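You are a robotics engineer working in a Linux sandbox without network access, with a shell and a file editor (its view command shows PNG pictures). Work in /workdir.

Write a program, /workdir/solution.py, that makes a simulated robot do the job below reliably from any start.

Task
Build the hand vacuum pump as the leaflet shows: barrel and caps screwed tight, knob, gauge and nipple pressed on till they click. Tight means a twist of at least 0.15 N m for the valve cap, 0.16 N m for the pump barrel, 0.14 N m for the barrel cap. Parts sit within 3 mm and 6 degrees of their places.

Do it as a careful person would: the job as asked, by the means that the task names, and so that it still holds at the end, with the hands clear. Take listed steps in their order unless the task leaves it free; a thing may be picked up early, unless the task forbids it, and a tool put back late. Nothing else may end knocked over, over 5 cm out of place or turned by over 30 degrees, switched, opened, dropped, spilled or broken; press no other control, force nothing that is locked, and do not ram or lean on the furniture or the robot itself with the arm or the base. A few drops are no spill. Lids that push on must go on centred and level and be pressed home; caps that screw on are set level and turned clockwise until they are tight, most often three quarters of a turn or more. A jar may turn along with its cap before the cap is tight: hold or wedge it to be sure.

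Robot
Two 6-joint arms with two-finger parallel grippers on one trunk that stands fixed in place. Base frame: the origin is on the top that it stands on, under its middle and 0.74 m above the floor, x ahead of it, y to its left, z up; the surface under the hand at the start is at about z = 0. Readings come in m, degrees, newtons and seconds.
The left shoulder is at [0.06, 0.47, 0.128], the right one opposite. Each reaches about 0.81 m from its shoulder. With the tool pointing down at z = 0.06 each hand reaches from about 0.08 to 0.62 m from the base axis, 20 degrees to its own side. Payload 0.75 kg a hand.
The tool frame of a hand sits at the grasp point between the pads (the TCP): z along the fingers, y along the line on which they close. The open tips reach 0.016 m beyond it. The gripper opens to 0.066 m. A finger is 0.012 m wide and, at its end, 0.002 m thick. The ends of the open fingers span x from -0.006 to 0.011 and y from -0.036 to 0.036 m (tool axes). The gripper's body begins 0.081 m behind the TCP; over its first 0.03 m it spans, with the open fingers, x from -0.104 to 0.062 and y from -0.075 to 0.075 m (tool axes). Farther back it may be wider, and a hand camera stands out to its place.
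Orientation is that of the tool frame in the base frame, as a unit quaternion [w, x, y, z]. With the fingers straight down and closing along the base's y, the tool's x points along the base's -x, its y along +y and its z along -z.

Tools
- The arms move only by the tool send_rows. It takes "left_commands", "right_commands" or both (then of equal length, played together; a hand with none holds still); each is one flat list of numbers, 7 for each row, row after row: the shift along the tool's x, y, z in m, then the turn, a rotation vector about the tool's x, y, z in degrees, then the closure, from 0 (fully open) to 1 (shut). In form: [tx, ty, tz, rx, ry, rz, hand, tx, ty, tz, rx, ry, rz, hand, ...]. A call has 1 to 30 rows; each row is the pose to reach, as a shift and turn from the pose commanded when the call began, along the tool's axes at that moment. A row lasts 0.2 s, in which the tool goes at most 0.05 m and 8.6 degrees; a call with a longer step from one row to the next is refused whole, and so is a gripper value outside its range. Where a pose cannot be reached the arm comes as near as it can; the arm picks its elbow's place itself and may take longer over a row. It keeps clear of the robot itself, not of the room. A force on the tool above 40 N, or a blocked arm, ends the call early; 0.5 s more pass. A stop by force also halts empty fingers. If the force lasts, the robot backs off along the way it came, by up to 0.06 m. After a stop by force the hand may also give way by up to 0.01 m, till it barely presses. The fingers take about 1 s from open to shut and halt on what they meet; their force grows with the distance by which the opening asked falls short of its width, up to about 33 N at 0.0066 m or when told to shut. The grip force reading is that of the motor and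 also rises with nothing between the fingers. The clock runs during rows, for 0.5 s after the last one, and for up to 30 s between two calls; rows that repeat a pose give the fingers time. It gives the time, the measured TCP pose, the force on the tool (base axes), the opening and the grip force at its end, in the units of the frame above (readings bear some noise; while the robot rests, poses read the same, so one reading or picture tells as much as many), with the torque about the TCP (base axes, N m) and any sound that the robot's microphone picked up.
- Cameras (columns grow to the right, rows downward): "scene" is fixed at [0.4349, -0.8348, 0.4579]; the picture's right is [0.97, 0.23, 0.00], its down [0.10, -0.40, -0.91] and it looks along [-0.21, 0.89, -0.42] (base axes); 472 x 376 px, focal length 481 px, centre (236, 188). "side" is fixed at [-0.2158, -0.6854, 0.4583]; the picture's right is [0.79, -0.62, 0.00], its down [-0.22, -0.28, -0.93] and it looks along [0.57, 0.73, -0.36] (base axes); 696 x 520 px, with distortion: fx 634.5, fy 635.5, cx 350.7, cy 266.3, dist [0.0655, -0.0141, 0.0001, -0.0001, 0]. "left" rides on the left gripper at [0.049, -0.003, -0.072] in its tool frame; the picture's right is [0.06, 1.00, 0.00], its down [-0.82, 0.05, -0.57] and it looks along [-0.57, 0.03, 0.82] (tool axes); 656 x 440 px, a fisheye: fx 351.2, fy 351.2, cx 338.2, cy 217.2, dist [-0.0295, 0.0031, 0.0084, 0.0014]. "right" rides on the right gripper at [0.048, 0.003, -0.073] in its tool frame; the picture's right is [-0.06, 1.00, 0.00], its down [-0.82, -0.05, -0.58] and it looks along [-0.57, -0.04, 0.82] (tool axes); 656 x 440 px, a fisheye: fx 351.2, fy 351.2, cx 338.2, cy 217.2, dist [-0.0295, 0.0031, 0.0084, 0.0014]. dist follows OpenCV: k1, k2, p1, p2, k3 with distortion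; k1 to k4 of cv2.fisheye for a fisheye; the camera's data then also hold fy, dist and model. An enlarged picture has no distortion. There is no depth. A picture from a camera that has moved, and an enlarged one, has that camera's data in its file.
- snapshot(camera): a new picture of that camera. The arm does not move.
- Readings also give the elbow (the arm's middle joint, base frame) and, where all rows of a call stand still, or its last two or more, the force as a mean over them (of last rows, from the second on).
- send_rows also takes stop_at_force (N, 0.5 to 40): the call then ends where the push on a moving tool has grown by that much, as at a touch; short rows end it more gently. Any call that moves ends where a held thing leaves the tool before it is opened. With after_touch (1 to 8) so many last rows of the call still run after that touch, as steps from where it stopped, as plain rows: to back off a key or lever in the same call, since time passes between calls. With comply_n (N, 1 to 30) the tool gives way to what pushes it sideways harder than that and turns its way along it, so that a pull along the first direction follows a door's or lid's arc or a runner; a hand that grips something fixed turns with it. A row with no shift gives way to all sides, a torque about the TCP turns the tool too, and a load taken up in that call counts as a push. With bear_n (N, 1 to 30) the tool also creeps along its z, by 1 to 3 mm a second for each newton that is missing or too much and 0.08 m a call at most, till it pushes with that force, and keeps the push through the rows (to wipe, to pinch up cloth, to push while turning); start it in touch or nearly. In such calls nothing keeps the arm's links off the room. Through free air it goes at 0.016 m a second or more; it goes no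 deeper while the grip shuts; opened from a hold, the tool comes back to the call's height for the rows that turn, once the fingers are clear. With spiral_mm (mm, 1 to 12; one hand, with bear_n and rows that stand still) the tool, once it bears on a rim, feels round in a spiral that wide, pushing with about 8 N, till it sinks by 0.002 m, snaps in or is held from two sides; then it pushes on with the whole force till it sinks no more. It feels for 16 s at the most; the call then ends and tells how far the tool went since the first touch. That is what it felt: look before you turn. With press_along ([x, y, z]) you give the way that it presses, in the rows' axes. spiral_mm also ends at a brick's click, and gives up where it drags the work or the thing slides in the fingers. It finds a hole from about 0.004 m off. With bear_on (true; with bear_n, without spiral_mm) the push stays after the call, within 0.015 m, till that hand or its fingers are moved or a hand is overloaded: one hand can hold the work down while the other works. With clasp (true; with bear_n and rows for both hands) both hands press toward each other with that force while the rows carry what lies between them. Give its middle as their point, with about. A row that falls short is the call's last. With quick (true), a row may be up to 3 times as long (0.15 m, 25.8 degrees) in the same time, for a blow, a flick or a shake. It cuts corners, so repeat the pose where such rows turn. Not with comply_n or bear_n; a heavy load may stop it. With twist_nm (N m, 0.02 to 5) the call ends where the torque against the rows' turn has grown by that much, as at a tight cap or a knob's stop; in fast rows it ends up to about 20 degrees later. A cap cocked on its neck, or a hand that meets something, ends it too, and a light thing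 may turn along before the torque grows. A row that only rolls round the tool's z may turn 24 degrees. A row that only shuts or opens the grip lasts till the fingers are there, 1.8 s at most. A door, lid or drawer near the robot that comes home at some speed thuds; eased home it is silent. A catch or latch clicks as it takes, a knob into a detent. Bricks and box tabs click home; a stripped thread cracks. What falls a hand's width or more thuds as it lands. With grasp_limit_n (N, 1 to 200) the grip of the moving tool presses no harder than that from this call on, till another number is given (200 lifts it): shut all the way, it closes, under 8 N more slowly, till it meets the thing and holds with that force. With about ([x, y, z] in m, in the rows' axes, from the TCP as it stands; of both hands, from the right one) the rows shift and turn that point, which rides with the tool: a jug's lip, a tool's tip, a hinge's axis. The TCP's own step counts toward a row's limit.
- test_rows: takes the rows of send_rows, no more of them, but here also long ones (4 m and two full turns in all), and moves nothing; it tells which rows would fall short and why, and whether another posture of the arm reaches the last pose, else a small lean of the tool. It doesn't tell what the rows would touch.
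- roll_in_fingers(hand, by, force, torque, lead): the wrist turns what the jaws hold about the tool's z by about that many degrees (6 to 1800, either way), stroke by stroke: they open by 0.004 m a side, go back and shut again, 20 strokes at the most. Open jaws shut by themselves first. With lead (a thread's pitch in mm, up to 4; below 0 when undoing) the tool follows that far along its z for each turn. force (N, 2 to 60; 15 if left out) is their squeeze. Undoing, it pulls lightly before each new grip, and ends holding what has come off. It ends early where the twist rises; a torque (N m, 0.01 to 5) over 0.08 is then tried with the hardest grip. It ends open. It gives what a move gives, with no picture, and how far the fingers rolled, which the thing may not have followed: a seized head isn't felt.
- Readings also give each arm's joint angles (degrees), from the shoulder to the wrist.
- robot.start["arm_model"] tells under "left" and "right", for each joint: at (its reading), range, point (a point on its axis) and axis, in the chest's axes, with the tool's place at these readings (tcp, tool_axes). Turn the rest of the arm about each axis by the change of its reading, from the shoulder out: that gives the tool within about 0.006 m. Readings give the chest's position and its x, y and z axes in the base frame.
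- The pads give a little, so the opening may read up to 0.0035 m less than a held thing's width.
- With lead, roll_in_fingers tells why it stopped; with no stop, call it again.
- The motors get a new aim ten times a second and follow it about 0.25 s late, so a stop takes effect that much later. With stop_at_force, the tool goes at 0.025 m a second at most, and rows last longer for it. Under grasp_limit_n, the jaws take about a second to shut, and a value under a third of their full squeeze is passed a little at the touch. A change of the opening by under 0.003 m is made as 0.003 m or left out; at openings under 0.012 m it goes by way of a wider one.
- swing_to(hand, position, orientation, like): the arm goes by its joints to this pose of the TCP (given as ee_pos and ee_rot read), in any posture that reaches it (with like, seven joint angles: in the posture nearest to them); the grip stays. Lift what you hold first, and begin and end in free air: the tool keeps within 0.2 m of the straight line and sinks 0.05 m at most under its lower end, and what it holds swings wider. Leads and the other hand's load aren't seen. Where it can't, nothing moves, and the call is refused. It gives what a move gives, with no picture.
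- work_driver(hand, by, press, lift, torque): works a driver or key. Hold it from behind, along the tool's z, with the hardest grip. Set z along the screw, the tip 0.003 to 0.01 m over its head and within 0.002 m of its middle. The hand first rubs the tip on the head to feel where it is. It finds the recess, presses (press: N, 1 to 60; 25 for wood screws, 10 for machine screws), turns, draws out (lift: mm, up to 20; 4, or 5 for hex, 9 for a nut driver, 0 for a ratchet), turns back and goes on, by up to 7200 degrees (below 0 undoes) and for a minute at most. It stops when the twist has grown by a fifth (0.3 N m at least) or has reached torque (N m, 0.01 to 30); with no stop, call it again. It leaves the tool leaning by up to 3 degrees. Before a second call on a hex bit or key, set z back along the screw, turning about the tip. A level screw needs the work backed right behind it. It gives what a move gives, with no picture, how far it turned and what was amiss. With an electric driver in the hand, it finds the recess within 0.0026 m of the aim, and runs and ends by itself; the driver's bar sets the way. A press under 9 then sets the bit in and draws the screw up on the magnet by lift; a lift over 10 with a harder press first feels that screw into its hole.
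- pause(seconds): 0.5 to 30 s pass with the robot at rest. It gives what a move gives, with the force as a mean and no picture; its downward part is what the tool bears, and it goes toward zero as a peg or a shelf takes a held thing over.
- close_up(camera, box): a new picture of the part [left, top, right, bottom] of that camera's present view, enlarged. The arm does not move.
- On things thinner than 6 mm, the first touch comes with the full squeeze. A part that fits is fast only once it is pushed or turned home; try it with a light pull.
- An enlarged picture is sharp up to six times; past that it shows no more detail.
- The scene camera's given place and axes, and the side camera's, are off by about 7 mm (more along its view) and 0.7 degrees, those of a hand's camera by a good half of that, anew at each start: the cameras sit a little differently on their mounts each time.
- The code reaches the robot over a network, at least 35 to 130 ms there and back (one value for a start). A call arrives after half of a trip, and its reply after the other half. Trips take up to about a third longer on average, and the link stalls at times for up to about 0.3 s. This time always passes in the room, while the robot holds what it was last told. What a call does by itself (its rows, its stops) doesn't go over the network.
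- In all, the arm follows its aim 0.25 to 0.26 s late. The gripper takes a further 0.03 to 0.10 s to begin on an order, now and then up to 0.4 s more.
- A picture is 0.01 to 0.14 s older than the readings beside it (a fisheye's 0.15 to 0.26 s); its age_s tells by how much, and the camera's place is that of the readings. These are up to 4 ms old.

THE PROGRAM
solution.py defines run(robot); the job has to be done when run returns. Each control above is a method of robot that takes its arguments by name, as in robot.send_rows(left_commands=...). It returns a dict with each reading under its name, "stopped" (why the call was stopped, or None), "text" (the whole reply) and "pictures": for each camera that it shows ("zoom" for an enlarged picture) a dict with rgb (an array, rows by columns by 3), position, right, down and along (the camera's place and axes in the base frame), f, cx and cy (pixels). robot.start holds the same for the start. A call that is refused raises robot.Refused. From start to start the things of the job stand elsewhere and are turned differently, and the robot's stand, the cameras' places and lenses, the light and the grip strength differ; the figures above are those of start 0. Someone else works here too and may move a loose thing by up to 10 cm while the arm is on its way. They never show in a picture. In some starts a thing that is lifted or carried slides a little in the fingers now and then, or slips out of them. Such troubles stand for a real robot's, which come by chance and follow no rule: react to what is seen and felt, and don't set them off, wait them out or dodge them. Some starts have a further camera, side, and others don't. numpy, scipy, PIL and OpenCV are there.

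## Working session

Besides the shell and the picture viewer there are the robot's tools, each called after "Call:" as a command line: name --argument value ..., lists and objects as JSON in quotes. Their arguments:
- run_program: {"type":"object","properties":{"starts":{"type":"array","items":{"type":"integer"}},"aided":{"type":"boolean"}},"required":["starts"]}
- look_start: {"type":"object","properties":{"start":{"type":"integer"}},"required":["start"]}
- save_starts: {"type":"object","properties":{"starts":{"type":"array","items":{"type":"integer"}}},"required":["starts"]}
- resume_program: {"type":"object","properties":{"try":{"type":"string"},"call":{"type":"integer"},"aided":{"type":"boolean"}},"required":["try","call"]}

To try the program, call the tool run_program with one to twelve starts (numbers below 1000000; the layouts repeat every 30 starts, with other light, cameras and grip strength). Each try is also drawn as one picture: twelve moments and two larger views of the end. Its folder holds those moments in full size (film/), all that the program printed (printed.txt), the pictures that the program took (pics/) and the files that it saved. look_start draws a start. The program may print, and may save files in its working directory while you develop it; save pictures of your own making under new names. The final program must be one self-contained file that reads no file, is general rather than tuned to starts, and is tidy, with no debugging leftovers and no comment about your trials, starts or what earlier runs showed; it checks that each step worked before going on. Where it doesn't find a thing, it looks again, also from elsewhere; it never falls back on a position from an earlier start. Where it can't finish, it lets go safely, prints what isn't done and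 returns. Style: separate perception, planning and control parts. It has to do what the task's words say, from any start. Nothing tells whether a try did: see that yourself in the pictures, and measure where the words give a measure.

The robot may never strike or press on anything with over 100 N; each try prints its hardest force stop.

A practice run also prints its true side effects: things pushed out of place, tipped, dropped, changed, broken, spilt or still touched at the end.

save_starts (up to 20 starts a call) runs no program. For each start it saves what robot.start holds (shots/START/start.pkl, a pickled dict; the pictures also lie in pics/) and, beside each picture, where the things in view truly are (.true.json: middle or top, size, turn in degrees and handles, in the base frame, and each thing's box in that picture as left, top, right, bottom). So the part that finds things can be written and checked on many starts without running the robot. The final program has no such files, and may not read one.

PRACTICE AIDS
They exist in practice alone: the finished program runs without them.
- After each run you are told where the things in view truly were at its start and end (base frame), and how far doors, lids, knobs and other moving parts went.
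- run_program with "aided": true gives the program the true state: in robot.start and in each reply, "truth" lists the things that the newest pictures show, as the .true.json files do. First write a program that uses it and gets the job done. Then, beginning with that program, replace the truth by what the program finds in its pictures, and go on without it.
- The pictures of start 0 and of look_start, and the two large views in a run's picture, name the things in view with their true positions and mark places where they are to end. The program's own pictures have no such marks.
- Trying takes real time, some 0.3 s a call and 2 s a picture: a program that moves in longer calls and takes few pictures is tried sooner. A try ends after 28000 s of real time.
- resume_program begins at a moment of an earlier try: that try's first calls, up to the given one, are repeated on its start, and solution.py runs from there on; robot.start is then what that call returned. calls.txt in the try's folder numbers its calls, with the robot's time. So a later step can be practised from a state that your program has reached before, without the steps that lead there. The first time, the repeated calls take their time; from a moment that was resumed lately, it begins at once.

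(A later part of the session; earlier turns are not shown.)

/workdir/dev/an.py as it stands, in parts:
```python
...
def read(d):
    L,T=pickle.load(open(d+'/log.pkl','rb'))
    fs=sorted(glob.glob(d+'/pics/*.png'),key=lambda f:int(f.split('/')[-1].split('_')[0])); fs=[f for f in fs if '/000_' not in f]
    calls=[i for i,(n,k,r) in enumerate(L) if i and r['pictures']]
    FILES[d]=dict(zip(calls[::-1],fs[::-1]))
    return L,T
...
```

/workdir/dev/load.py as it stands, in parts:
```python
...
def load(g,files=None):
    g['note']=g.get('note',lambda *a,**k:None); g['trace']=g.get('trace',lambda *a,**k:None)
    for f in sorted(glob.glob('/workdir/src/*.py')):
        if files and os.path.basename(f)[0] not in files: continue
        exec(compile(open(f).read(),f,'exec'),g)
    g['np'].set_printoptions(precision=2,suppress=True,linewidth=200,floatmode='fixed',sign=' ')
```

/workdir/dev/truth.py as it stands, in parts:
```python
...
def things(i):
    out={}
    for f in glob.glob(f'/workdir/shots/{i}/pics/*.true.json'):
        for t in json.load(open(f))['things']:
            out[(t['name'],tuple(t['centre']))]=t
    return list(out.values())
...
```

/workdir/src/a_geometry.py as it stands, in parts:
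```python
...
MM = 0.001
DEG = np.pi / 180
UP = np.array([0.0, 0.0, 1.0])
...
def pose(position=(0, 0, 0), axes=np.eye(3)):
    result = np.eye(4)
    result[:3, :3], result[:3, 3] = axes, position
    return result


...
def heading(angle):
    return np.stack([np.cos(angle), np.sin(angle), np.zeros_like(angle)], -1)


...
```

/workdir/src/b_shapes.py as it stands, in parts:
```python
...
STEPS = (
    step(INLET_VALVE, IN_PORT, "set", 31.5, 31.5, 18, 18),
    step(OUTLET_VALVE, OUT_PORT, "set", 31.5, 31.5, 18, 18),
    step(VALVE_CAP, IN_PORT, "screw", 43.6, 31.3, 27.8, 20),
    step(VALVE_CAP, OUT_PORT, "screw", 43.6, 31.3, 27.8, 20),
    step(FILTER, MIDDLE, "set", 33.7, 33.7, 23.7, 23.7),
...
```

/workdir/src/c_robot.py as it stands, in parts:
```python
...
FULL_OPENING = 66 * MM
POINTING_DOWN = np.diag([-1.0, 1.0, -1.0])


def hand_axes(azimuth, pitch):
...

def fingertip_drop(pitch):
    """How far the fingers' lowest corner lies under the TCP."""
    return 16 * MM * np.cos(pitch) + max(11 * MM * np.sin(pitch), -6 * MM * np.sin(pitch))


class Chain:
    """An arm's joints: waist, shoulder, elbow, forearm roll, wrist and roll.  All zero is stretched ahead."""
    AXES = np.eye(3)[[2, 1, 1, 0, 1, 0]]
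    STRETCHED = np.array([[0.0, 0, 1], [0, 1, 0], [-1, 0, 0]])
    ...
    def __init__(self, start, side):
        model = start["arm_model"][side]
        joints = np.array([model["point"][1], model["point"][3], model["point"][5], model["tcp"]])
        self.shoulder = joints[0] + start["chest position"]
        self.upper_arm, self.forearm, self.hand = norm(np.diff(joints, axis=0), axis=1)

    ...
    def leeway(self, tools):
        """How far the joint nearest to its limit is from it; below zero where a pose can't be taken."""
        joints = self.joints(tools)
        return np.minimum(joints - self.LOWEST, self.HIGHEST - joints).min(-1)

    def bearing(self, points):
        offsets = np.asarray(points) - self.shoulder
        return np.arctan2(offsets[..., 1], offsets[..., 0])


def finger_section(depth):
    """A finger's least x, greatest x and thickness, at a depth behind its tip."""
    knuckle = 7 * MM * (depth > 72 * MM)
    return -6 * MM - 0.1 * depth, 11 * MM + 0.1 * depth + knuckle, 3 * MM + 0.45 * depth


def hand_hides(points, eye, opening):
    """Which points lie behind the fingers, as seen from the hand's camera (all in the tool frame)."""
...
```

```bash
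cd /workdir; cat src/e_planning.py src/f_control.py src/g_job.py dev/harness.py dev/build.py dev/an.py dev/last.sh dev/truth.py dev/load.py
```

```text
# ======================================================================================
# Planning
# ======================================================================================

def hand_poses(positions, azimuths, pitches):
    axes = hand_axes(np.ravel(azimuths), pitches)
    positions = np.reshape(positions, (-1, 3))
    poses = np.tile(np.eye(4), (max(len(axes), len(positions)), 1, 1))
    poses[:, :3, :3], poses[:, :3, 3] = axes, positions
    return poses


def spread_over(tools, points):
    """Points of the tool frame in the base frame, for each of several tool poses."""
    return np.einsum("nij,kj->nki", tools[:, :3, :3], points) + tools[:, None, :3, 3]


def headroom(tools, points, obstacles, margin):
    """For each pose: how far the points stay above the table and above the obstacles that they pass within
    a margin.  Obstacles are upright cylinders, as rows of x, y, radius and top."""
    placed = spread_over(tools, points)
    room = placed[..., 2].min(1) - TRAY_FLOOR
    for x, y, radius, top in obstacles:
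        over = np.hypot(placed[..., 0] - x, placed[..., 1] - y) < radius + np.reshape(margin, (-1, 1))
        room = np.minimum(room, np.where(over, placed[..., 2] - top, np.inf).min(1))
    return room


def overhang(tools, points):
    """How far ahead a stand like the leaflet's, which leans back, would have to begin to clear the points."""
    placed = spread_over(tools, points)
    return (placed[..., 0] - 0.7 * placed[..., 2]).max(1)


def plan_route(chain, start, goal, points, obstacles, step=30 * MM):
    """Poses from start to goal: up, over what is in the way, and down, on the shortest of several detours."""
    ends = np.array([[*tool[:3, 3], wrapped(azimuth_of(tool) - chain.bearing(tool[:3, 3])), pitch_of(tool)]
                     for tool in (start, goal)])
    difference = ends[1] - ends[0]
    routes = []
    for detour in itertools.product((0, -0.05, 0.05, -0.11, 0.11, -0.2, 0.2), repeat=2):
        length = norm(difference[:3]) + 1.5 * norm(detour)
        shares = np.linspace(0, 1, int(max(length / step, norm(difference[3:]) / (6 * DEG))) + 3)
        bulge = np.sin(np.pi * shares)
        path = ends[0] + shares[:, None] * difference
        path[:, :2] += bulge[:, None] * detour
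        tools = hand_poses(path[:, :3], path[:, 3] + chain.bearing(path[:, :3]), path[:, 4])
        margin = 4 * MM + 14 * MM * np.minimum(1, 3 * bulge)
        needed = np.maximum(0, margin - headroom(tools, points, obstacles, margin))
        rise = np.maximum(np.maximum.reduce([needed, np.r_[needed[1:], 0], np.r_[0, needed[:-1]]]), 0)
        rise = np.minimum(np.maximum.accumulate(rise), np.maximum.accumulate(rise[::-1])[::-1])
        tools[:, 2, 3] += rise
        shortfall = max(0, min(0, chain.leeway(start)) - chain.leeway(tools).min())
        routes.append((length + 2 * rise.max() + 10 * shortfall, shortfall, tools))
        if len(routes) == 1 and not shortfall and rise.max() < 0.05:
            break
    _, shortfall, tools = min(routes, key=lambda route: route[0])
    if shortfall > 8 * DEG:
        raise Trouble("no way for the arm was found")
    return [*tools[0 if tools[0, 2, 3] > start[2, 3] + MM else 1:-1], tools[-1], goal]


def share_in_view(view, tools, points):
    """For each tool pose, the share of the points that the camera of this view would show."""
    local = np.einsum("nji,nkj->nki", tools[:, :3, :3], points - tools[:, None, :3, 3])
    return view.shows(apply(view.tool, local)).mean(1)


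def plan_lookout(chain, view, points, turn, pitch, heights, obstacles):
    """A pose that shows the points well, turned by that much from the arm's bearing; or None."""
    middle = points.mean(0)
    steps = np.arange(-0.28, 0.15, 0.035)
    way = heading(chain.bearing(middle))
    positions = np.array([middle * [1, 1, 0] + way * ahead + np.cross(UP, way) * aside + UP * height
                          for ahead in steps for aside in np.arange(-0.175, 0.18, 0.035) for height in heights])
    tools = hand_poses(positions, chain.bearing(positions) + turn, pitch)
    hand = hand_points(view.opening)
    tools = tools[(chain.leeway(tools) > 3 * DEG) & (overhang(tools, hand) < points[:, 0].max())]
    tools = tools[headroom(tools, hand, obstacles, 20 * MM) > 20 * MM] if len(tools) else tools
    if not len(tools):
        return None
    shares = share_in_view(view, tools, points)
    best = np.argmax(shares - 1.5 * norm(tools[:, :3, 3] - middle, axis=1))
    return tools[best] if shares[best] > 0.6 else None
# ======================================================================================
# Control
# ======================================================================================

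class Arm:
    """Moves one arm.  Tool poses are the true ones; only the rows are in the frame of the readings."""
    SLACK = np.array([0.33, 0.62, 0.42, 0.1, 0.1, 0.22]) * DEG      # how far friction holds each joint back
    STIFFNESS = np.array([265, 265, 227, 60, 60, 10.4])             # N m per radian

    def __init__(self, robot, side, calibration):
        self.robot, self.side, self.calibration = robot, side, calibration
        self.chain = calibration.chains[side]
        self.sounds = []
        self.take_in(robot.start)
        self.command = self.read_tool
        self.closure = float(np.clip(1 - self.opening / FULL_OPENING, 0, 1))

    def take_in(self, reply):
        w, x, y, z = reply[f"{self.side}_ee_rot"]
        self.read_tool = pose(reply[f"{self.side}_ee_pos"], Rotation.from_quat([x, y, z, w]).as_matrix())
        self.read_joints = self.chain.joints(self.read_tool)
        self.opening = reply[f"{self.side}_gripper_width"]
        self.twist = np.dot(reply[f"{self.side}_torque"], self.read_tool[:3, 2])
        self.force = np.array(reply[f"{self.side}_force"])  #DEV
        if reply.get("heard"):
            self.sounds.append(str(reply["heard"]))

    @property
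    def joints(self):
        return self.read_joints + self.calibration.offsets(self.side)

    @property
    def tool(self):
        return self.chain.forward(self.joints)[0]

    def view(self, picture):
        return self.calibration.place(View(picture, self.side, self.read_joints, self.read_tool, self.opening))

    def look(self):
        return self.view(self.robot.snapshot(camera=self.side)["pictures"][self.side])

    def look_closely(self, view, points):
        """An enlarged picture of the part of the present view in which these points lie."""
        pixels = view.pixels(points)
        size = np.clip(1.25 * np.ptp(pixels, axis=0).max(), 110, view.size[1])
        corner = np.clip((pixels.min(0) + pixels.max(0) - size) / 2, 0, view.size - size)
        box = [int(value) for value in (*corner, *(corner + size))]
        return self.view(self.robot.close_up(camera=self.side, box=box)["pictures"]["zoom"])

    def send(self, commands, **options):
        """Plays poses as rows, in as many calls as it takes.  Gives the reason of a stop, or None."""
        rows = []
        for first, last in zip([self.command, *commands], commands):
            shift, turn = np.split(motion_vector(inv(first) @ last), 2)
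            only_rolls = norm(turn[:2]) < 0.1 * DEG and norm(shift) < 0.5 * MM
            count = int(max(norm(shift) / 0.045, norm(turn) / ((23 if only_rolls else 8.3) * DEG))) + 1
            rows += [between(first, last, (k + 1) / count) for k in range(count)]
        for batch in (rows[k:k + 30] for k in range(0, len(rows), 30)):
            steps = [motion_vector(inv(self.command) @ row) for row in batch]
            numbers = [float(value) for six in steps for value in (*six[:3], *six[3:] / DEG, self.closure)]
            try:
                reply = self.robot.send_rows(**{f"{self.side}_commands": numbers}, **options)
            except self.robot.Refused as refusal:
                raise Trouble(f"a move was refused: {refusal}")
            self.take_in(reply)
            self.command = self.read_tool if reply["stopped"] else batch[-1]
            if reply["stopped"]:
                return reply["stopped"]
        return None

    def follow(self, tools, free=True, push=0.0, **options):
        """Goes through poses, leading each joint by its slack and by what a push downward (N) bends it.
        In free air, what is left of the error corrects the belief about the commanded pose."""
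        path = np.vstack([self.joints, self.chain.joints(np.array(tools))])
        if abs(np.diff(path, axis=0)).max() > 90 * DEG:
            raise Trouble("the arm can't follow this path")
        lead = np.clip(np.diff(path, axis=0) * len(tools) / (0.04 * DEG), -1, 1) * self.SLACK
        bend = self.chain.forward(path[-1])[1][2] * -push / self.STIFFNESS
        commands = path[1:] + lead + bend - self.calibration.offsets(self.side)
        expected = self.read_joints
        for command in commands:
            expected = np.clip(expected, command - self.SLACK, command + self.SLACK)
        stop = self.send([self.chain.forward(command)[0] for command in commands], **options)
        if free and not stop:
            self.command = self.chain.forward(commands[-1] + 0.6 * (self.read_joints - expected))[0]
        return stop

    def glide(self, goal, step=4 * MM, **options):
        """Goes slowly and straight to a pose nearby."""
        start = self.tool
        shift, turn = np.split(motion_vector(inv(start) @ goal), 2)
        count = int(max(norm(shift), 0.1 * norm(turn)) / step) + 1
        stop = self.follow([between(start, goal, (k + 1) / count) for k in range(count)], **options)
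        note('   glide', self.side, (self.tool - goal)[:3, 3] / MM, rotation_vector(self.tool[:3, :3] @ goal[:3, :3].T) / DEG, 'z %.1f' % (self.tool[2, 3] / MM), 'F', self.force, stop or '')  #DEV
        return stop

    def set_opening(self, opening):
        self.closure = float(np.clip(1 - opening / FULL_OPENING, 0, 1))
        self.send([self.command])

    def shut(self):
        self.set_opening(0)
# ======================================================================================
# The job
# ======================================================================================

class Builder:
    def __init__(self, robot):
        self.calibration = Calibration({side: Chain(robot.start, side) for side in SIDES})
        self.arms = {side: Arm(robot, side, self.calibration) for side in SIDES}
        self.lenses = {side: self.arms[side].view(robot.start["pictures"][side]) for side in SIDES}
        self.foot = Foot()

    def obstacles(self):
        return np.zeros((0, 4))

    def move(self, arm, goal):
        route = plan_route(arm.chain, arm.tool, goal, hand_points(arm.opening), self.obstacles())
        arm.follow(route)
        note('move', arm.side, goal[:3, 3] / MM, len(route), (arm.tool - goal)[:3, 3] / MM)  #DEV

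    def park(self, arm):
        outward = np.sign(arm.chain.shoulder[1])
        self.move(arm, pose(arm.chain.shoulder * [1, 1, 0] + [0.25, 0.06 * outward, 0.24], hand_axes(0.2 * outward, 0)))

    def sweep(self, arm):
        """Views of the arm's half of the table."""
        outward = np.sign(arm.chain.shoulder[1])
        for y in (0.06, 0.17, 0.28, 0.39, 0.50):
            self.move(arm, pose((0.28, y * outward, 0.23), hand_axes(-outward * np.pi / 2, -8 * DEG)))
            yield arm.look()

    def see_foot(self, view, blockers=()):
        """Updates the calibration from the foot in this view, wherever it stands; tells if it was seen."""
        prior = 4 * self.calibration.doubt(view) + spread_of(2, 0.3)
        fit = fit_outline(view, self.foot, self.calibration.foot, prior, np.array([8, 4, 2, 1, 0.5]) * MM, blockers)
        if fit.support < 0.4 or prior[0, 0] > 0.1:
            note('foot lost', fit.support, fit.length)  #DEV
            prior = prior + spread_of((20, 20, 0), (0, 0, 10))
            fits = [fit_outline(view, self.foot, guess, prior, np.array([20, 12, 8, 4, 2, 1, 0.5]) * MM, blockers)
                    for guess in search_foot(view)]
            note('  fits', [(round(f.support, 2), f.length) for f in fits])  #DEV
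            fit = max(fits, key=lambda fit: fit.support, default=fit)
        if fit.support < 0.4 or fit.length < 150:
            return False
        self.calibration.update(view, fit)
        return True

    def calibrate(self, arm):
        corners = np.array(list(itertools.product((-1, -0.5, 0, 0.5, 1), (-1, 0, 1), [1]))) * PLATE
        for turn, pitch in ((-135, 0), (-70, -12), (0, 25), (0, -15), (70, 12), (135, 0)):
            tool = plan_lookout(arm.chain, self.lenses[arm.side], apply(self.calibration.foot, corners),
                                turn * DEG, pitch * DEG, (0.15, 0.2, 0.25), self.obstacles())
            if tool is not None:
                self.move(arm, tool)
                self.see_foot(arm.look())
            else: note('no lookout', turn, pitch)  #DEV
        c = self.calibration; note('state', arm.side, c.offsets(arm.side) / DEG, c.state[c.MOUNT[arm.side]][:3] / MM, c.state[c.MOUNT[arm.side]][3:] / DEG, 'sd', np.sqrt(np.diag(c.covariance))[c.MOUNT[arm.side]][:3] / MM, 'foot', c.state[24:26] / MM, c.state[26] / DEG)  #DEV

    def survey(self):
        self.park(self.arms["left"])
        views = []
        for side in ("right", "left"):
            arm = self.arms[side]
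            for view in self.sweep(arm):
                views.append(view)
                if self.calibration.covariance[24, 24] > 0.1:
                    self.see_foot(view)
            self.calibrate(arm)
            self.park(arm)
        for view in views: trace('survey', view=self.calibration.place(view))  #DEV
        trace('calibration', state=self.calibration.state)  #DEV


def run(robot):
    Builder(robot).survey()


# ---------------- development harness (not part of the final program) ----------------
import pickle as _pickle, time as _time, traceback as _traceback
np.set_printoptions(precision=2, suppress=True, linewidth=220, floatmode='fixed', sign=' ')
_LOG, _TRACE, _FILE = [], [], []
def note(*a):
    if not _FILE: _FILE.append(open('notes.txt', 'w'))
    print(f'[{len(_LOG) - 1}]', *a, file=_FILE[0], flush=True)
def trace(kind, **k):
    if 'view' in k:
        v = k.pop('view'); k['view'] = {n: x for n, x in vars(v).items() if n != 'rgb'}
    _TRACE.append((kind, len(_LOG) - 1, k))
_view_init = View.__init__
def _view_init2(self, picture, *a):
    _view_init(self, picture, *a); self.call = picture.get('call', 0)
View.__init__ = _view_init2
class _Log:
    def __init__(s, robot):
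        s.r = robot; s.start = robot.start; s.Refused = robot.Refused; _LOG.append(('start', {}, s.strip(robot.start)))
    def strip(s, r):
        o = {k: v for k, v in r.items() if k != 'pictures'}
        o['pictures'] = {c: {k: v for k, v in p.items() if k != 'rgb'} for c, p in r.get('pictures', {}).items()}
        return o
    def __getattr__(s, n):
        f = getattr(s.r, n)
        def g(**k):
            t = _time.time(); r = f(**k); o = s.strip(r); o['real'] = _time.time() - t; _LOG.append((n, k, o))
            for p in r.get('pictures', {}).values(): p['call'] = len(_LOG) - 1
            extra = [l for l in r['text'].split('\n') if l and not l.startswith(('time_s', 'left_', 'right_', 'chest', 'left j', 'right j'))]
            if extra and n not in ('snapshot', 'close_up'): note(n, '>>', ' | '.join(extra))
            return r
        return g
def truth(name):
    for n, k, r in _LOG[::-1]:
        if 'truth' in r and r['pictures']:
            return [(t['centre'], t.get('yaw'), t.get('tilt'), t['foot_top_z']) for t in r['truth'] if t['name'] == name]
_run = run
def run(robot):
    t = _time.time()
    try: _run(_Log(robot))
    except Exception: note(_traceback.format_exc()); print('CRASH')
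    finally:
        note('END real %.0f s, cpu %.0f s, sim %s' % (_time.time() - t, _time.process_time(), [r['time_s'] for n, k, r in _LOG if 'time_s' in r][-1]))
        _pickle.dump((_LOG, _TRACE), open('log.pkl', 'wb'))
import sys; sys.path.insert(0,'/workdir/dev')
import load,re
s=load.source()
if 'final' in sys.argv:
    s='\n'.join(l for l in s.split('\n') if not l.endswith('#DEV'))
else:
    s+=open('/workdir/dev/harness.py').read()
    for a in sys.argv[1:]: s+='\n'+open(a).read()
compile(s,'solution.py','exec')
open('/workdir/solution.py','w').write(s); print(len(s.split('\n')),'lines')
import sys; sys.path.insert(0,'/workdir/dev')
import load,pickle,glob,cv2
TR=[]
def trace(kind,**k): TR.append((kind,k))
load.load(globals())
cv2.setLogLevel(0)
def rundir(n,start=None): return sorted(glob.glob(f'/workdir/runs/{int(n):03d}_start{start if start is not None else "*"}'))
FILES={}
def read(d):
    L,T=pickle.load(open(d+'/log.pkl','rb'))
    fs=sorted(glob.glob(d+'/pics/*.png'),key=lambda f:int(f.split('/')[-1].split('_')[0])); fs=[f for f in fs if '/000_' not in f]
    calls=[i for i,(n,k,r) in enumerate(L) if i and r['pictures']]
    FILES[d]=dict(zip(calls[::-1],fs[::-1]))
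    return L,T
def mkview(d,v):
    V=View.__new__(View); V.__dict__.update(v); f=FILES[d][v['call']] if v['call'] else f"{d}/pics/000_{v['side']}.png"
    V.rgb=cv2.imread(f)[:,:,::-1].astype(np.float32); return V
def truths(L,i=None):
    out={}
    for n,k,r in (L if i is None else L[i:i+1]):
        for t in r.get('truth',[]) or []: out[(t['name'],tuple(t['centre']))]=t
    return list(out.values())
def bgr(v,g=1): return ((v.rgb[:,:,::-1]/255)**g*255).astype(np.uint8).copy()
def drawfit(v,k,scale=1,im=None):
    if im is None: im=cv2.resize(bgr(v),None,fx=scale,fy=scale,interpolation=cv2.INTER_AREA if scale<1 else cv2.INTER_CUBIC)
    for p,a in zip(k['pixels'],k['trust']): cv2.circle(im,tuple(np.round((p+.5)*scale-.5).astype(int).tolist()),1 if scale>=1 else 0,(0,255,0) if a>.5 else (255,0,255),-1)
    return im
def sheet(ims,cols,name='a',size=None):
    if size: ims=[cv2.resize(i,size,interpolation=cv2.INTER_AREA) for i in ims]
    h=max(i.shape[0] for i in ims); w=max(i.shape[1] for i in ims); ims=[cv2.copyMakeBorder(i,0,h-i.shape[0],0,w-i.shape[1],0) for i in ims]
    ims+=[ims[0]*0]*(-len(ims)%cols); cv2.imwrite(f'/workdir/dev/img/{name}.png',np.vstack([np.hstack(ims[k:k+cols]) for k in range(0,len(ims),cols)]))
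def label(im,t): cv2.putText(im,str(t),(4,14),0,.45,(0,0,0),3); cv2.putText(im,str(t),(4,14),0,.45,(0,255,255),1); return im
d=$(ls -d /workdir/runs/* | tail -1); cut -c1-${1:-240} $d/notes.txt
import json,glob,numpy as np
def things(i):
    out={}
    for f in glob.glob(f'/workdir/shots/{i}/pics/*.true.json'):
        for t in json.load(open(f))['things']:
            out[(t['name'],tuple(t['centre']))]=t
    return list(out.values())
if __name__=='__main__':
    import collections
    D=collections.defaultdict(list)
    for i in range(30):
        T=things(i)
        for t in T: D[t['name']].append(t['centre']+[t.get('yaw',0),t.get('tilt',0)]+t.get('size',[0,0,0]))
        print(i,[(t['name'][-8:],t['centre'][:2],t.get('yaw')) for t in sorted(T,key=lambda t:t['name']) if t['name'] in('pump foot','valve cap','hand pump leaflet')])
    for k,v in D.items():
        v=np.array(v); print(k,len(v),v.min(0),v.max(0))
import glob,sys,re,pickle,os
def source(files=None,dev=True):
    out=[]
    for f in sorted(glob.glob('/workdir/src/*.py')):
        if files and os.path.basename(f)[0] not in files: continue
        out.append(open(f).read().rstrip('\n')+'\n')
    return '\n\n'.join(out)
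def load(g,files=None):
    g['note']=g.get('note',lambda *a,**k:None); g['trace']=g.get('trace',lambda *a,**k:None)
    for f in sorted(glob.glob('/workdir/src/*.py')):
        if files and os.path.basename(f)[0] not in files: continue
        exec(compile(open(f).read(),f,'exec'),g)
    g['np'].set_printoptions(precision=2,suppress=True,linewidth=200,floatmode='fixed',sign=' ')
```

```bash
cd /workdir; cat dev/x_base.py; for f in dev/x4.py dev/x5.py dev/x6.py dev/x7.py dev/x8.py dev/t4.py dev/t7.py dev/r1.py; do echo "## $f"; cat $f; done; ls runs
```

```text
import numpy as np, cv2, pickle, time, traceback
from scipy.spatial.transform import Rotation as Rot
np.set_printoptions(precision=2,suppress=True,linewidth=200,floatmode='fixed',sign=' ')
inv=np.linalg.inv
def rv(v): return cv2.Rodrigues(np.asarray(v,float))[0]
def lg(R): return Rot.from_matrix(R).as_rotvec()
def pose(R=np.eye(3),p=(0,0,0)):
    T=np.eye(4); T[:3,:3]=R; T[:3,3]=p; return T
def orth(R):
    U,_,V=np.linalg.svd(R); return U@V
DOWN=np.diag([-1.,1,-1])
def quat2R(q): return Rot.from_quat([q[1],q[2],q[3],q[0]]).as_matrix()
def ori(yaw=0,pitch=0,roll=0):
    return rv([0,0,np.radians(yaw)])@rv([0,np.radians(-pitch),0])@rv([np.radians(roll),0,0])@DOWN
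def at(p,*o): return pose(ori(*o),p)
def up(T,d): return pose(p=(0,0,d))@T
def between(A,B,f): return pose(A[:3,:3]@rv(lg(A[:3,:3].T@B[:3,:3])*f),A[:3,3]+(B[:3,3]-A[:3,3])*f)
J6=[0,1,3,4,5,6]
class Log:
    def __init__(s,robot):
        s.r=robot; s.start=robot.start; s.Refused=robot.Refused; s.log=[('start',{},s.strip(robot.start),None)]; s.last=robot.start; s.tag=None; s.f=open('notes.txt','w')
    def strip(s,r):
        o={k:v for k,v in r.items() if k!='pictures'}
        o['pictures']={c:{k:v for k,v in p.items() if k!='rgb'} for c,p in r.get('pictures',{}).items()}
        return o
    def note(s,*a): print(f'[{len(s.log)-1}]',*a,file=s.f,flush=True)
    def __getattr__(s,n):
        f=getattr(s.r,n)
        def g(**k):
            t=time.time(); r=f(**k); o=s.strip(r); o['real']=time.time()-t; s.log.append((n,k,o,s.tag))
            if 'left_ee_pos' in r: s.last=r
            extra=[l for l in r['text'].split('\n') if l and not l.startswith(('time_s','left_','right_','chest','left j','right j'))]
            if extra and n not in('snapshot','close_up'): s.note(n,'>>',' | '.join(extra))
            return r
        return g
    def dump(s): pickle.dump(s.log,open('log.pkl','wb'))
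class Chain:
    def __init__(s,start,side):
        m=start['arm_model'][side]; c=np.array(start['chest position'])
        s.at=np.radians(m['at'])[J6]; s.pt=np.array(m['point'])[J6]+c; ax=np.array(m['axis'])[J6]; s.ax=ax/np.linalg.norm(ax,axis=1)[:,None]
        s.tcp=np.array(m['tcp'])+c; s.R0=orth(np.array(m['tool_axes']).T)
    def fk(s,q,jac=False):
        R=np.eye(3); t=np.zeros(3); A=[];P=[]
        for i in range(6):
            A.append(R@s.ax[i]); P.append(R@s.pt[i]+t)
            Q=rv(s.ax[i]*(q[i]-s.at[i])); t=t+R@(s.pt[i]-Q@s.pt[i]); R=R@Q
        T=pose(R@s.R0,R@s.tcp+t)
        return (T,np.vstack([np.cross(A,T[:3,3]-np.array(P)).T,np.array(A).T])) if jac else T
    def ik(s,T,q):
        q=q.copy()
        for i in range(40):
            F,J=s.fk(q,True); e=np.r_[T[:3,3]-F[:3,3],lg(T[:3,:3]@F[:3,:3].T)]
            if abs(e).max()<1e-6: return q
            d=np.linalg.solve(J.T@J+1e-7*np.eye(6),J.T@e); q+=d*min(1,.3/abs(d).max())
        raise RuntimeError(f'unreachable {T[:3,3]}')
BAND=np.radians([.33,.62,.42,.1,.1,.22])
class Arm:
    def __init__(s,r,side,dq):
        s.r=r; s.s=side; s.K=Chain(r.start,side); s.dq=np.radians(dq); s.g=1-r.start[side+'_gripper_width']/.066 ; s.cmd=s.read(); s.band=BAND.copy(); s.mid=np.zeros(6)
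        s.g=float(np.clip(s.g,0,1))
    def get(s,k): return np.array(s.r.last[s.s+'_'+k])
    def read(s): return pose(quat2R(s.get('ee_rot')),s.get('ee_pos'))
    def q(s): return s.K.ik(s.read(),np.radians(s.get('joint angles'))[J6])
    def true(s): return s.K.fk(s.q()+s.dq)
    def rows(s,Ts,gs=None,learn=.6,**k):
        out=[]; q=s.q(); c=q
        for i,T in enumerate(Ts):
            D=inv(s.cmd)@T; out+=[*D[:3,3],*np.degrees(lg(D[:3,:3])),s.g if gs is None else gs[i]]
            c=s.K.ik(T,c); q=np.clip(q,c-s.band,c+s.band)
        r=s.r.send_rows(**{s.s+'_commands':[float(x) for x in out]},**k); s.cmd=Ts[-1]
        s.r.log[-1][2]['cmd']=(s.s,s.cmd.copy()); s.r.log[-1][2]['true']=s.true()
        if r['stopped']: s.r.note('STOP',r['stopped']); s.cmd=s.read()
        elif learn: s.cmd=s.K.fk(c+learn*(s.q()-q))
        return r
    def anchor(s):
        s.cmd=s.read()
    def go(s,T,g=None,step=.03,hold=0,**k):
        if g is not None: s.g=g
        G=s.K.fk(s.K.ik(T,s.q())-s.dq+s.mid); D=inv(s.cmd)@G
        n=int(max(1,np.ceil(np.linalg.norm(D[:3,3])/step),np.ceil(np.degrees(np.linalg.norm(lg(D[:3,:3])))/8)))
        Ts=[between(s.cmd,G,(i+1)/n) for i in range(n)]+[G]*hold
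        r=s.rows(Ts[:30],**k)
        if n>30: return s.go(T,g,step,hold,**k)
        return r
    def glide(s,T,step=.004,hold=0,relax=False,frac=1.,**k):
        q=s.q()+s.dq; A=s.K.fk(q); D=inv(A)@T
        n=int(np.clip(np.ceil(max(np.linalg.norm(D[:3,3]),np.linalg.norm(lg(D[:3,:3]))*.1)/step),1,26)); qs=[q]
        for i in range(n): qs.append(s.K.ik(between(A,T,(i+1)/n),qs[-1]))
        qs=np.array(qs); d=np.diff(qs,axis=0); sg=np.clip(d*n/np.radians(.04),-1,1)
        C=list(qs[1:]-s.dq+s.mid+sg*s.band*frac); C+=[C[-1]]*hold
        if relax: C.append(qs[-1]-s.dq+s.mid)
        r=s.rows([s.K.fk(c) for c in C],**k); s.last_sg=sg[-1]; s.qerr=s.q()+s.dq-qs[-1]
        return r
    def err(s,T):
        A=s.true(); return np.r_[(A[:3,3]-T[:3,3])*1000,np.degrees(lg(A[:3,:3]@T[:3,:3].T))]
    def settle(s,T,n=3,tol=.5):
        for i in range(n):
            s.glide(T); e=s.err(T); s.r.note('  settle',s.s,e,'sg',s.last_sg.round().astype(int),np.degrees(s.qerr))
            if abs(e).max()<tol: break
    def grip(s,g,n=1,**k):
        s.g=g; r=s.rows([s.cmd]*n,learn=0,**k); s.r.note('grip',s.s,g,'w',s.get('gripper_width')*1000,'f',s.get('grasp_force')); return r
    def state(s,t=''):
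        T=s.true(); s.r.note(t,s.s,T[:3,3]*1000,'F',s.get('force'),'M',s.get('torque'),'w',round(float(s.get('gripper_width'))*1000,1))
    def snap(s,tag=None):
        s.r.tag=tag; p=s.r.snapshot(camera=s.s)['pictures'][s.s]; s.r.tag=None; return p
DQ=dict(left=[-.44,-.09,.34,1.39,-.13,3.11],right=[-.39,-.35,.54,1.83,-.95,-.73])
def truth(r,name,cam='scene'):
    return [(t['centre'],t['yaw'],t['tilt'],t['foot_top_z']) for t in r.snapshot(camera=cam)['truth'] if t['name']==name]
def descend(a,T,hs=(.02,.01,.004,0)):
    for h in hs: a.glide(up(T,h))
    a.r.note('  arrived',a.err(T))
def pickup(a,xy,z,yaw,w,lim=200,pitch=0):
    T=at([*xy,z],yaw,pitch); P=a.true(); P[2,3]=max(P[2,3],.15); a.go(P); G=T.copy(); G[2,3]=.15; a.go(G,g=max(0,1-(w+.016)/.066)); a.go(up(T,.04)); descend(a,T)
    a.grip(1,grasp_limit_n=lim); a.state('held'); a.snap('held'); a.glide(up(T,.03)); a.go(G); a.state('lifted')
def bring(a,xy,z,yaw,pitch=0,via=None):
    T=at([*xy,z],yaw,pitch); G=up(T,.02); P=a.true(); P[2,3]=max(P[2,3],G[2,3]); a.go(P)
    if via is not None: a.go(via)
    a.go(G); descend(a,T,(.013,.007,.003,0)); a.snap('over'); return T
def push(a,T,ds):
    for d in ds:
        a.glide(up(T,-d),learn=0); a.r.note('   push',d*1000,a.err(up(T,-d)),'z %.1f'%(a.true()[2,3]*1000),'F',a.get('force'),'w',a.get('gripper_width'))
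def release(a,w):
    a.glide(up(a.true(),.0005),learn=0); a.grip(max(0,1-(w+.012)/.066)); a.glide(up(a.true(),.03)); P=a.true(); S=np.array([.06,.47 if a.s=='left' else -.47,0]); d=S-P[:3,3]; d[2]=0; a.go(pose(p=d*.12+[0,0,.05])@P)
Fo=pose(rv([0,0,np.radians(-7)]),[0.3443,-0.0057,0])
def fxy(x,y): return (Fo@[x/1000,y/1000,0,1])[:2]
IN,OUT,CB,NP,GP=fxy(-68.1,23),fxy(68.1,23),fxy(0,19),fxy(-38.85,-36.92),fxy(38.85,-36.92)
def run(robot):
    L=Log(robot)
    try: main(L)
    except Exception: L.note(traceback.format_exc())
    finally: L.dump()
def spin(a,deg,per=6,dz=0,**k):
    n=int(np.ceil(abs(deg)/per)); Ts=[a.cmd@pose(rv([0,0,np.radians(deg)*(i+1)/n]),[0,0,dz*(i+1)/n]) for i in range(n)]
    return a.rows(Ts,learn=0,**k)
def turnlog(a,deg,steps,lead=0.,**k):
    for i in range(steps):
        spin(a,deg,dz=lead*deg/360,**k); T=a.true()
        a.r.note('  turn',a.get('joint angles')[6],'lag %.2f'%np.degrees(a.K.ik(a.cmd,a.q())[5]-a.q()[5]),T[:3,3]*1000,'F',a.get('force'),'M',a.get('torque'),a.get('gripper_width'))
def rewind(a,w,deg):
    a.grip(max(0,1-(w+.012)/.066)); spin(a,-deg,20); a.grip(1)
def screw(a,w,name,lead=.002,strokes=6,tw=.12,span=300,after=8):
    sg=1 if a.s=='left' else -1
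    for k in range(strokes):
        room=sg*a.get('joint angles')[6]+160
        r=spin(a,room,12,dz=lead*room/360,twist_nm=tw)
        a.r.note('stroke',round(room),'->',a.get('joint angles')[6],a.true()[:3,3]*1000,'F',a.get('force'),'M',a.get('torque'),truth(a.r,name,a.s))
        if r['stopped']:
            turnlog(a,3,after); a.r.note(truth(a.r,name,a.s)); break
        rewind(a,w,span)
def spiral(a,n=8,mm=4,pitch=0):
    d=a.cmd[:3,:3].T@[0,0,-1]
    a.rows([a.cmd]*2,learn=0,bear_n=n,spiral_mm=mm,press_along=[float(x) for x in d]); a.state('spiral'); a.cmd=a.read()
## dev/x4.py
def main(r):
    a=Arm(r,'right',DQ['right'])
    a.go(at([.25,-.05,.2],0))
    for var in range(5):
        rng=np.random.default_rng(0); E=[]
        for i in range(8):
            P=np.array([.22,-.02,.06])+rng.uniform(-.03,.03,3)*[2,2,0]; T=at(P,53+rng.uniform(-30,30))
            a.go(up(T,.05)); e=[]
            for h in(.035,.025,.017,.011,.007,.003,0):
                G=up(T,h)
                if var==0: a.glide(G)
                if var==1: a.glide(G,relax=False,hold=0)
                if var==2: a.glide(G,relax=False,hold=0,frac=.7,step=.002)
                if var>=3:
                    q=a.q()+a.dq; c=a.K.ik(a.cmd,q); 
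                    if h==.035: prev=up(T,.05)
                    qp=a.K.ik(prev,q); c1=c+a.K.ik(G,q)-qp+(qp-q)*(.7 if var==3 else 1.); prev=G
                    a.rows([a.K.fk(c+(c1-c)*(k+1)/3) for k in range(3)],learn=0)
                e.append(a.err(G))
            E.append(e)
        E=np.array(E); r.note('var',var,'\n lat',np.sqrt((E[:,:,:2]**2).sum(2).mean(0)),'\n max',np.sqrt((E[:,:,:2]**2).sum(2).max(0)),'\n z',E[:,:,2].mean(0),E[:,:,2].std(0))
## dev/x5.py
def main(r):
    a=Arm(r,'right',DQ['right']); l=Arm(r,'left',DQ['left'])
    a.go(at([.25,-.3,.22],30))
    for name,xy,port in(('inlet valve',(.355,.213),IN),):
        pickup(l,xy,.004+.0256-.009+.016,-45,.015)
        T=bring(l,port,.0315+.002+.0256-.009+.016,-45)
        push(l,T,(.008,.016,.02)); release(l,.015)
    name='valve cap'
    pickup(l,(.356,.309),.004+.0294-.014+.016,-45,.032)
    T=bring(l,IN,.045+.0294-.014+.016,80)
    push(l,T,(.008,.014,.018))
    screw(l,.032,name,after=14); l.grip(.33); spin(l,-(20-l.get('joint angles')[6]),20); release(l,.032)
    name='air filter'
    pickup(l,(.267,.214),.004+.0258-.012+.016,-45,.024,12); r.note(truth(r,name,'left'))
    T=bring(l,CB,.036+.0258-.012+.016,-45)
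    push(l,T,(.004,.008,.012,.016,.02)); r.note(truth(r,name,'left')); release(l,.024); r.note(truth(r,name,'left'))
    l.go(at([.25,.3,.22],-30))
    name='piston spring'
    pickup(a,(.27,-.182),.004+.042-.02+.016,45,.031,12); r.note(truth(r,name,'right'))
    T=bring(a,CB,.047+.042-.02+.016,55)
    push(a,T,(.004,.008,.012,.016)); r.note(truth(r,name,'right')); release(a,.031); r.note(truth(r,name,'right'))
    name='pump barrel'
    pickup(a,(.446,-.278),.004+.09-.04+.016,25,.043); r.note(truth(r,name,'right'))
    T=bring(a,CB,.08+.09-.04+.016,55); T=T@pose(rv([0,0,np.radians(-150)])); a.go(T); descend(a,T,(0,0))
    push(a,T,(.008,.016,.024,.032,.04,.044,.048,.052)); r.note(truth(r,name,'right'))
    screw(a,.043,name,after=6); a.grip(.2); spin(a,-a.get('joint angles')[6],20); a.glide(up(a.true(),.03)); release(a,.043)
## dev/x6.py
def main(r):
    a=Arm(r,'right',DQ['right']); l=Arm(r,'left',DQ['left'])
    a.go(at([.25,-.3,.22],30))
    name='air filter'
    pickup(l,(.267,.214),.004+.0258-.012+.016,-45,.024); r.note(truth(r,name,'left'))
    T=bring(l,CB+[.003,0],.036+.0258-.012+.016,-45)
    push(l,T,(.004,)); r.note(truth(r,name,'left')); spiral(l); r.note(truth(r,name,'left')); release(l,.024); r.note(truth(r,name,'left'))
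    l.go(at([.25,.3,.22],-30))
    name='piston spring'
    pickup(a,(.27,-.182),.004+.042-.012,45,.031,pitch=20); r.note(truth(r,name,'right'))
    T=bring(a,CB,.05+.042-.012,55,20)
    push(a,T,(.005,.010,.014,.018,.021)); r.note(truth(r,name,'right')); release(a,.031); r.note(truth(r,name,'right')); a.snap('spring')
    name='pump barrel'
    pickup(a,(.446,-.278),.004+.06,25,.043,pitch=20); r.note(truth(r,name,'right'))
    T=bring(a,CB,.08+.06,55,20)
    push(a,T,(.006,.012,.022,.032,.04,.044,.048,.052)); r.note(truth(r,name,'right')); spiral(a);  r.note(truth(r,name,'right'))
    a.grip(0); a.glide(up(a.true(),.04)); r.note(truth(r,name,'right')); a.snap('barrel')
    a.go(at([*(CB+[-.02,-.04]),.135],55,5)); a.go(at([*CB,.11],55,0)); T=at([*CB,.085],55)@pose(rv([0,0,np.radians(-140)])); a.go(up(T,.02)); descend(a,T,(.01,0,0)); a.grip(1)
    screw(a,.043,name,after=2); a.grip(.1); spin(a,-a.get('joint angles')[6],20); a.glide(up(a.true(),.03)); a.go(at([*(CB+[-.02,-.04]),.14],55,10)); a.go(at([.3,-.15,.17],45,10))
## dev/x7.py
def main(r):
    r.note(list(r.start.keys())); r.start.setdefault('arm_model',MODEL)
    a=Arm(r,'right',DQ['right']); l=Arm(r,'left',DQ['left'])
    CB=np.array([.346,.0122])
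    name='piston'
    pickup(a,(.446,-.182),.004+.055,35,.012,pitch=25); r.note(truth(r,name,'right'))
    T=bring(a,CB,.112+.055,55,25)
    push(a,T,(.006,.012,.02,.028,.034,.038)); r.note(truth(r,name,'right')); spiral(a);  r.note(truth(r,name,'right'))
    release(a,.012); r.note(truth(r,name,'right')); a.snap('piston'); a.go(at([.3,-.15,.2],45,25))
    name='barrel cap'
    pickup(a,(.358,-.278),.004+.019,35,.052,pitch=25); r.note(truth(r,name,'right'))
    T=bring(a,CB,.155+.019,55,25)
    push(a,T,(.006,.012,.02,.028,.036,.042,.046,.05,.054)); r.note(truth(r,name,'right')); spiral(a);  r.note(truth(r,name,'right'))
    a.grip(0); a.glide(up(a.true(),.02)); r.note(truth(r,name,'right')); a.snap('bcap'); a.go(at([.3,-.06,.17],55,25));  a.go(at([.25,-.25,.2],45,25))
    T=at([*CB,.115],-55)@pose(rv([0,0,np.radians(-140)])); l.go(at([.25,.2,.19],-55),g=0); l.go(pose(T[:3,:3],[.3,.1,.18]));  l.go(up(T,.06)); descend(l,T,(.02,.01,0,0)); l.grip(1)
    screw(l,.052,name,after=2); l.grip(0); spin(l,l.get('joint angles')[6],20); l.glide(up(l.true(),.06)); l.go(at([.25,.2,.19],-55))
    name='pump knob'
    pickup(a,(.358,-.182),.004+.028,35,.041,pitch=25); r.note(truth(r,name,'right'))
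    T=bring(a,CB,.155+.028,55,25)
    push(a,T,(.004,.008,.012,.016,.02,.026,.032,.038)); r.note(truth(r,name,'right'),truth(r,'piston','right'))
    release(a,.041); r.note(truth(r,name,'right'),truth(r,'piston','right')); a.snap('knob'); a.go(at([.3,-.15,.2],45,25))
## dev/x8.py
def bear(a,n,rows=10,**k):
    d=a.cmd[:3,:3].T@[0,0,-1]
    a.rows([a.cmd]*rows,learn=0,bear_n=n,press_along=[float(x) for x in d],**k); a.state('bear %s'%n)
def main(r):
    r.start.setdefault('arm_model',MODEL)
    a=Arm(r,'right',DQ['right']); l=Arm(r,'left',DQ['left'])
    CB=np.array([.346,.014]); Fo=pose(rv([0,0,np.radians(-6.3)]),[0.344,-0.005,0]); f=lambda x,y:(Fo@[x/1000,y/1000,0,1])[:2]; NP,GP=f(-38.85,-36.92),f(38.85,-36.92)
    name='pump knob'
    a.grip(1); T=bring(a,CB+[.003,.004],.175+.017,55,20)
    push(a,T,(.004,))
    for n in(12,18,24,30): bear(a,n); r.note(truth(r,name,'right'),truth(r,'piston','scene'))
    a.cmd=a.read(); a.glide(up(a.true(),.02)); a.go(at([.3,-.15,.2],45,25))
    name='vacuum gauge'
    pickup(a,(.273,-.282),.004+.028,35,.041,pitch=35); r.note(truth(r,name,'right'))
    T=bring(a,GP,.038+.028,100,35,via=at([GP[0],GP[1]-.04,.12],100,35))
    push(a,T,(.004,.008,.012,.016,.02)); r.note(truth(r,name,'right'))
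    for n in(8,14,20,28): bear(a,n); r.note(truth(r,name,'right'))
    a.cmd=a.read(); a.grip(0); a.glide(up(a.true(),.01)); a.go(at([GP[0],GP[1]-.08,.12],100,35)); r.note(truth(r,name,'right')); a.go(at([.3,-.2,.2],45,25))
## dev/t4.py
from an import *
PARTS={s.part.name:s.part for s in STEPS}
rec=[]
for d in rundir(22)+rundir(21):
    L,T=read(d); tr=truths(L); foot=[t for t in tr if t['name']=='pump foot'][0]
    st=[k for kind,i,k in T if kind=='calibration'][0]['state']
    for kind,i,k in T:
        if kind!='survey': continue
        v=mkview(d,k['view']); sh=np.array([.06,.47 if v.side=='left' else -.47,0])
        a=np.arctan2(st[25]-sh[1],st[24]-sh[0])-np.arctan2(foot['centre'][1]-sh[1],foot['centre'][0]-sh[0]); G=pose(sh)@pose(axes=rotation(UP*a))@pose(-sh)
        for t in tr:
            if t['name'] not in PARTS: continue
            p=PARTS[t['name']]; P=G@pose([*t['centre'][:2],t['foot_top_z'][0]]); m=p.shape.outline(apply(inv(P),v.eye))
            if v.shows(apply(P,m.points)).mean()<.97 or norm(P[:2,3]-v.eye[:2])>1.0*v.eye[2]: continue
            f=fit_outline(v,p.shape,P,spread_of((6,6,2),.3),np.array([8,5,3,2,1])*MM)
            sp=p.shape.spots(apply(inv(f.pose),v.eye)); rgb=sample(v.rgb,v.pixels(apply(f.pose,sp.points))[None])[0]
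            rec.append(dict(d=d,view=k['view'],name=p.name,pose=f.pose,support=f.support,err=(f.pose-P)[:3,3],colour=sp.colour,rgb=rgb))
pickle.dump(rec,open('parts_rec.pkl','wb'))
for n in PARTS:
    r=[x for x in rec if x['name']==n]; e=np.array([x['err'] for x in r])/MM
    print(n,len(r),'support',np.percentile([x['support'] for x in r],[5,25,50]),'err',np.median(e,0),np.percentile(abs(e),90,axis=0))
    for c in set(r[0]['colour']):
        a=np.vstack([x['rgb'][x['colour']==c] for x in r]); tot=a.sum(1)+24
        print('    ',c,'bright',np.percentile(a.mean(1),[5,25,50,75,95]).round(),'r-g',np.percentile((a[:,0]-a[:,1])/tot,[5,25,50,75,95]),'g-b',np.percentile((a[:,1]-a[:,2])/tot,[5,25,50,75,95]))
ims=[]
for n in PARTS:
    r=[x for x in rec if x['name']==n]
    for x in r[::len(r)//13][:13]:
        v=mkview(x['d'],x['view']); sh=PARTS[n].shape; c=v.pixels(apply(x['pose'],UP*sh.height/2)); s=int(max(sh.height,2*sh.radius)*351/norm(x['pose'][:3,3]-v.eye)*1.5)
        ims.append(cv2.resize(cv2.getRectSubPix(bgr(v),(s,s),tuple(map(float,c))),(90,90),interpolation=cv2.INTER_CUBIC))
sheet(ims,13)
## dev/t7.py
from an import *
PARTS={s.part.name:s.part for s in STEPS}
R=pickle.load(open('scan0.pkl','rb'))+pickle.load(open('scan1.pkl','rb'))
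for d in set(r['d'] for r in R): read(d)
def crop(x):
    v=mkview(x['d'],x['view']); sh=PARTS[x['name']].shape; c=v.pixels(apply(x['pose'],UP*sh.height/2)); s=int(max(sh.height,2*sh.radius)*351/norm(x['pose'][:3,3]-v.eye)*2.4)
    im=cv2.resize(cv2.getRectSubPix(bgr(v),(s,s),tuple(map(float,c))),(130,130),interpolation=cv2.INTER_CUBIC)
    for p in v.pixels(apply(x['pose'],sh.outline(apply(inv(x['pose']),v.eye)).thinned(30).points)): cv2.circle(im,tuple(((p-c)*130/s+65).astype(int).tolist()),1,(0,255,0),-1)
    return label(im,'%s %.2f'%(x['name'][-7:],x['score']))
ims=[]
for n in('inlet valve','air filter','barrel cap','vacuum gauge','piston spring'):
    ims+=[crop(x) for x in sorted([r for r in R if r['name']==n and r['dist']>.05 and 'foot' not in r['near']],key=lambda r:-r['score'])[:4]]
    best={}
    for r in sorted(R,key=lambda r:r['score']):
        if r['name']==n and r['near']==n and r['dist']<.02: best[r['d']]=r
    ims+=[crop(x) for x in sorted(best.values(),key=lambda r:r['score'])[:4]]
sheet(ims,8)
## dev/r1.py
import sys; sys.path.insert(0,'dev')
from truth import *
import pickle
S={'L':np.array([.06,.47]),'R':np.array([.06,-.47])}
for i in range(30):
    T=things(i); f=[t for t in T if t['name']=='pump foot'][0]; a=np.radians(f['yaw']); R=np.array([[np.cos(a),-np.sin(a)],[np.sin(a),np.cos(a)]]); c=np.array(f['centre'][:2])
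    st=pickle.load(open(f'shots/{i}/start.pkl','rb')); sh={k:np.array(st['arm_model'][n]['point'][1])+st['chest position'] for k,n in(('L','left'),('R','right'))}
    F=dict(IN=(-68,23),OUT=(68,23),C=(0,19),N=(-39,-37),G=(39,-37))
    print('%2d'%i,c,'%4d'%f['yaw'],' '.join(f"{k} {np.linalg.norm(c+R@np.array(p)/1000-sh['L'][:2])*1000:.0f}/{np.linalg.norm(c+R@np.array(p)/1000-sh['R'][:2])*1000:.0f}" for k,p in F.items()),sh['L'].round(3))
003_start0
004_start0
004_start10
005_start10
006_start10
007_start10
008_start10
009_start10
010_start10
011_start10
012_start10
013_start10
014_start10
015_start10
016_start10
017_start10
018_start10
019_start10
020_start10
021_start40
022_start30
022_start33
022_start35
022_start37
022_start41
022_start44
022_start46
022_start49
022_start52
022_start54
022_start56
022_start58
```

View /workdir/start0/pics/000_side.png

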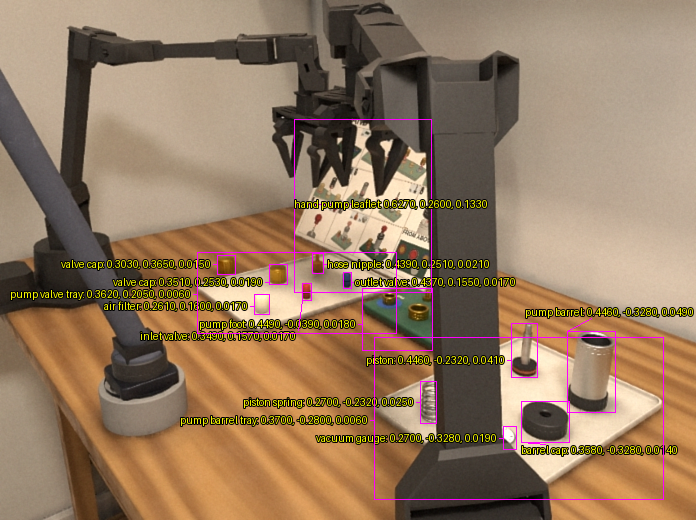

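```bash
cd /workdir; python3 - <<'E'
import re
p='src/c_robot.py'; s=open(p).read()
s=s.replace('''POINTING_DOWN = np.diag([-1.0, 1.0, -1.0])
''','''POINTING_DOWN = np.diag([-1.0, 1.0, -1.0])
PAD = np.array([2.5, 0, 8]) * MM        # the middle of the fingers' ends, in the tool frame
''')
s=s.replace('''def fingertip_drop(pitch):
    """How far the fingers' lowest corner lies under the TCP."""
    return 16 * MM * np.cos(pitch) + max(11 * MM * np.sin(pitch), -6 * MM * np.sin(pitch))
''','''def fingertip_drop(pitch):
    """How far the fingers' lowest corner lies under the middle of their ends."""
    return 8 * MM * np.cos(pitch) + 8.5 * MM * abs(np.sin(pitch))


def backed(tools, distance):
    return tools @ pose(-UP * distance)
''')
s=s.replace('''        joints = self.joints(tools)
        return np.minimum(joints - self.LOWEST, self.HIGHEST - joints).min(-1)
''','''        joints = self.joints(tools)
        return np.minimum(joints - self.LOWEST, self.HIGHEST - joints).min(-1)

    def elbow_swing(self, tools):
        """How far the upper arm's outer corner stands out to the side, beyond the shoulder."""
        joints = self.joints(tools)
        return self.outward * self.upper_arm * np.cos(joints[..., 1] - 11.3 * DEG) * np.sin(joints[..., 0])

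    def forearm_points(self, tools):
        """Points on the underside of the wrist and the forearm."""
        waist, shoulder = self.joints(tools).T[:2, :, None]
        elbow = self.shoulder + self.upper_arm * (heading(waist[:, 0]) * np.cos(shoulder) - UP * np.sin(shoulder))
        wrist = tools[:, :3, 3] - self.hand * tools[:, :3, 2]
        return np.linspace(wrist, elbow, 10, axis=1) - 45 * MM * UP
''')
s=s.replace('''        self.upper_arm, self.forearm''','''        self.outward = np.sign(self.shoulder[1])
        self.upper_arm, self.forearm''')
open(p,'w').write(s)
E
cat > dev/p0.py <<'E'
from an import *
from truth import things
st=pickle.load(open('/workdir/shots/0/start.pkl','rb')); c=Chain(st,'left'); print(c.shoulder,c.upper_arm,c.forearm,c.hand); print(st['arm_model']['left']['range'])
import collections
C=collections.Counter()
for i in range(30):
    T=things(i)
    for t in T: C[t['name']]+=1
    o=[(t['name'],t['centre'],t.get('size')) for t in T if t['name'] not in {s.part.name for s in STEPS}|{'pump foot','pump valve tray','pump barrel tray'}]
    l=[t for t in T if 'leaflet' in t['name']][0]; f=[t for t in T if t['name']=='pump foot'][0]
    print(i,f['centre'][:2],f['yaw'],'leaf',l['centre'][:2],l['yaw'],[(a,b[:2]) for a,b,c in o if 'leaflet' not in a],[t['centre'][:2] for t in T if t['name']=='valve cap'])
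print(C); print(l)
E
cd dev; python3 p0.py
```

```text
[ 0.06  0.47  0.13] 0.30592276803141016 0.29997388219643384 0.1997468898381149
[[-175.0, 175.0], [-104.0, 70.0], [0.0, 0.0], [2.0, 178.0], [-175.0, 175.0], [-105.0, 126.0], [-175.0, 175.0]]
0 [0.449, -0.039] 88.0 leaf [0.627, 0.26] -90.0 [] [[0.303, 0.365], [0.351, 0.253]]
1 [0.343, -0.104] -22.0 leaf [0.627, 0.21] -90.0 [] [[0.275, 0.332], [0.358, 0.238]]
2 [0.381, -0.114] 56.0 leaf [0.627, 0.16] -90.0 [] [[0.248, 0.278], [0.358, 0.188]]Traceback (most recent call last):
  File "/workdir/dev/p0.py", line 10, in <module>
    l=[t for t in T if 'leaflet' in t['name']][0]; f=[t for t in T if t['name']=='pump foot'][0]
      ~~~~~~~~~~~~~~~~~~~~~~~~~~~~~~~~~~~~~~~~^^^
IndexError: list index out of range
```

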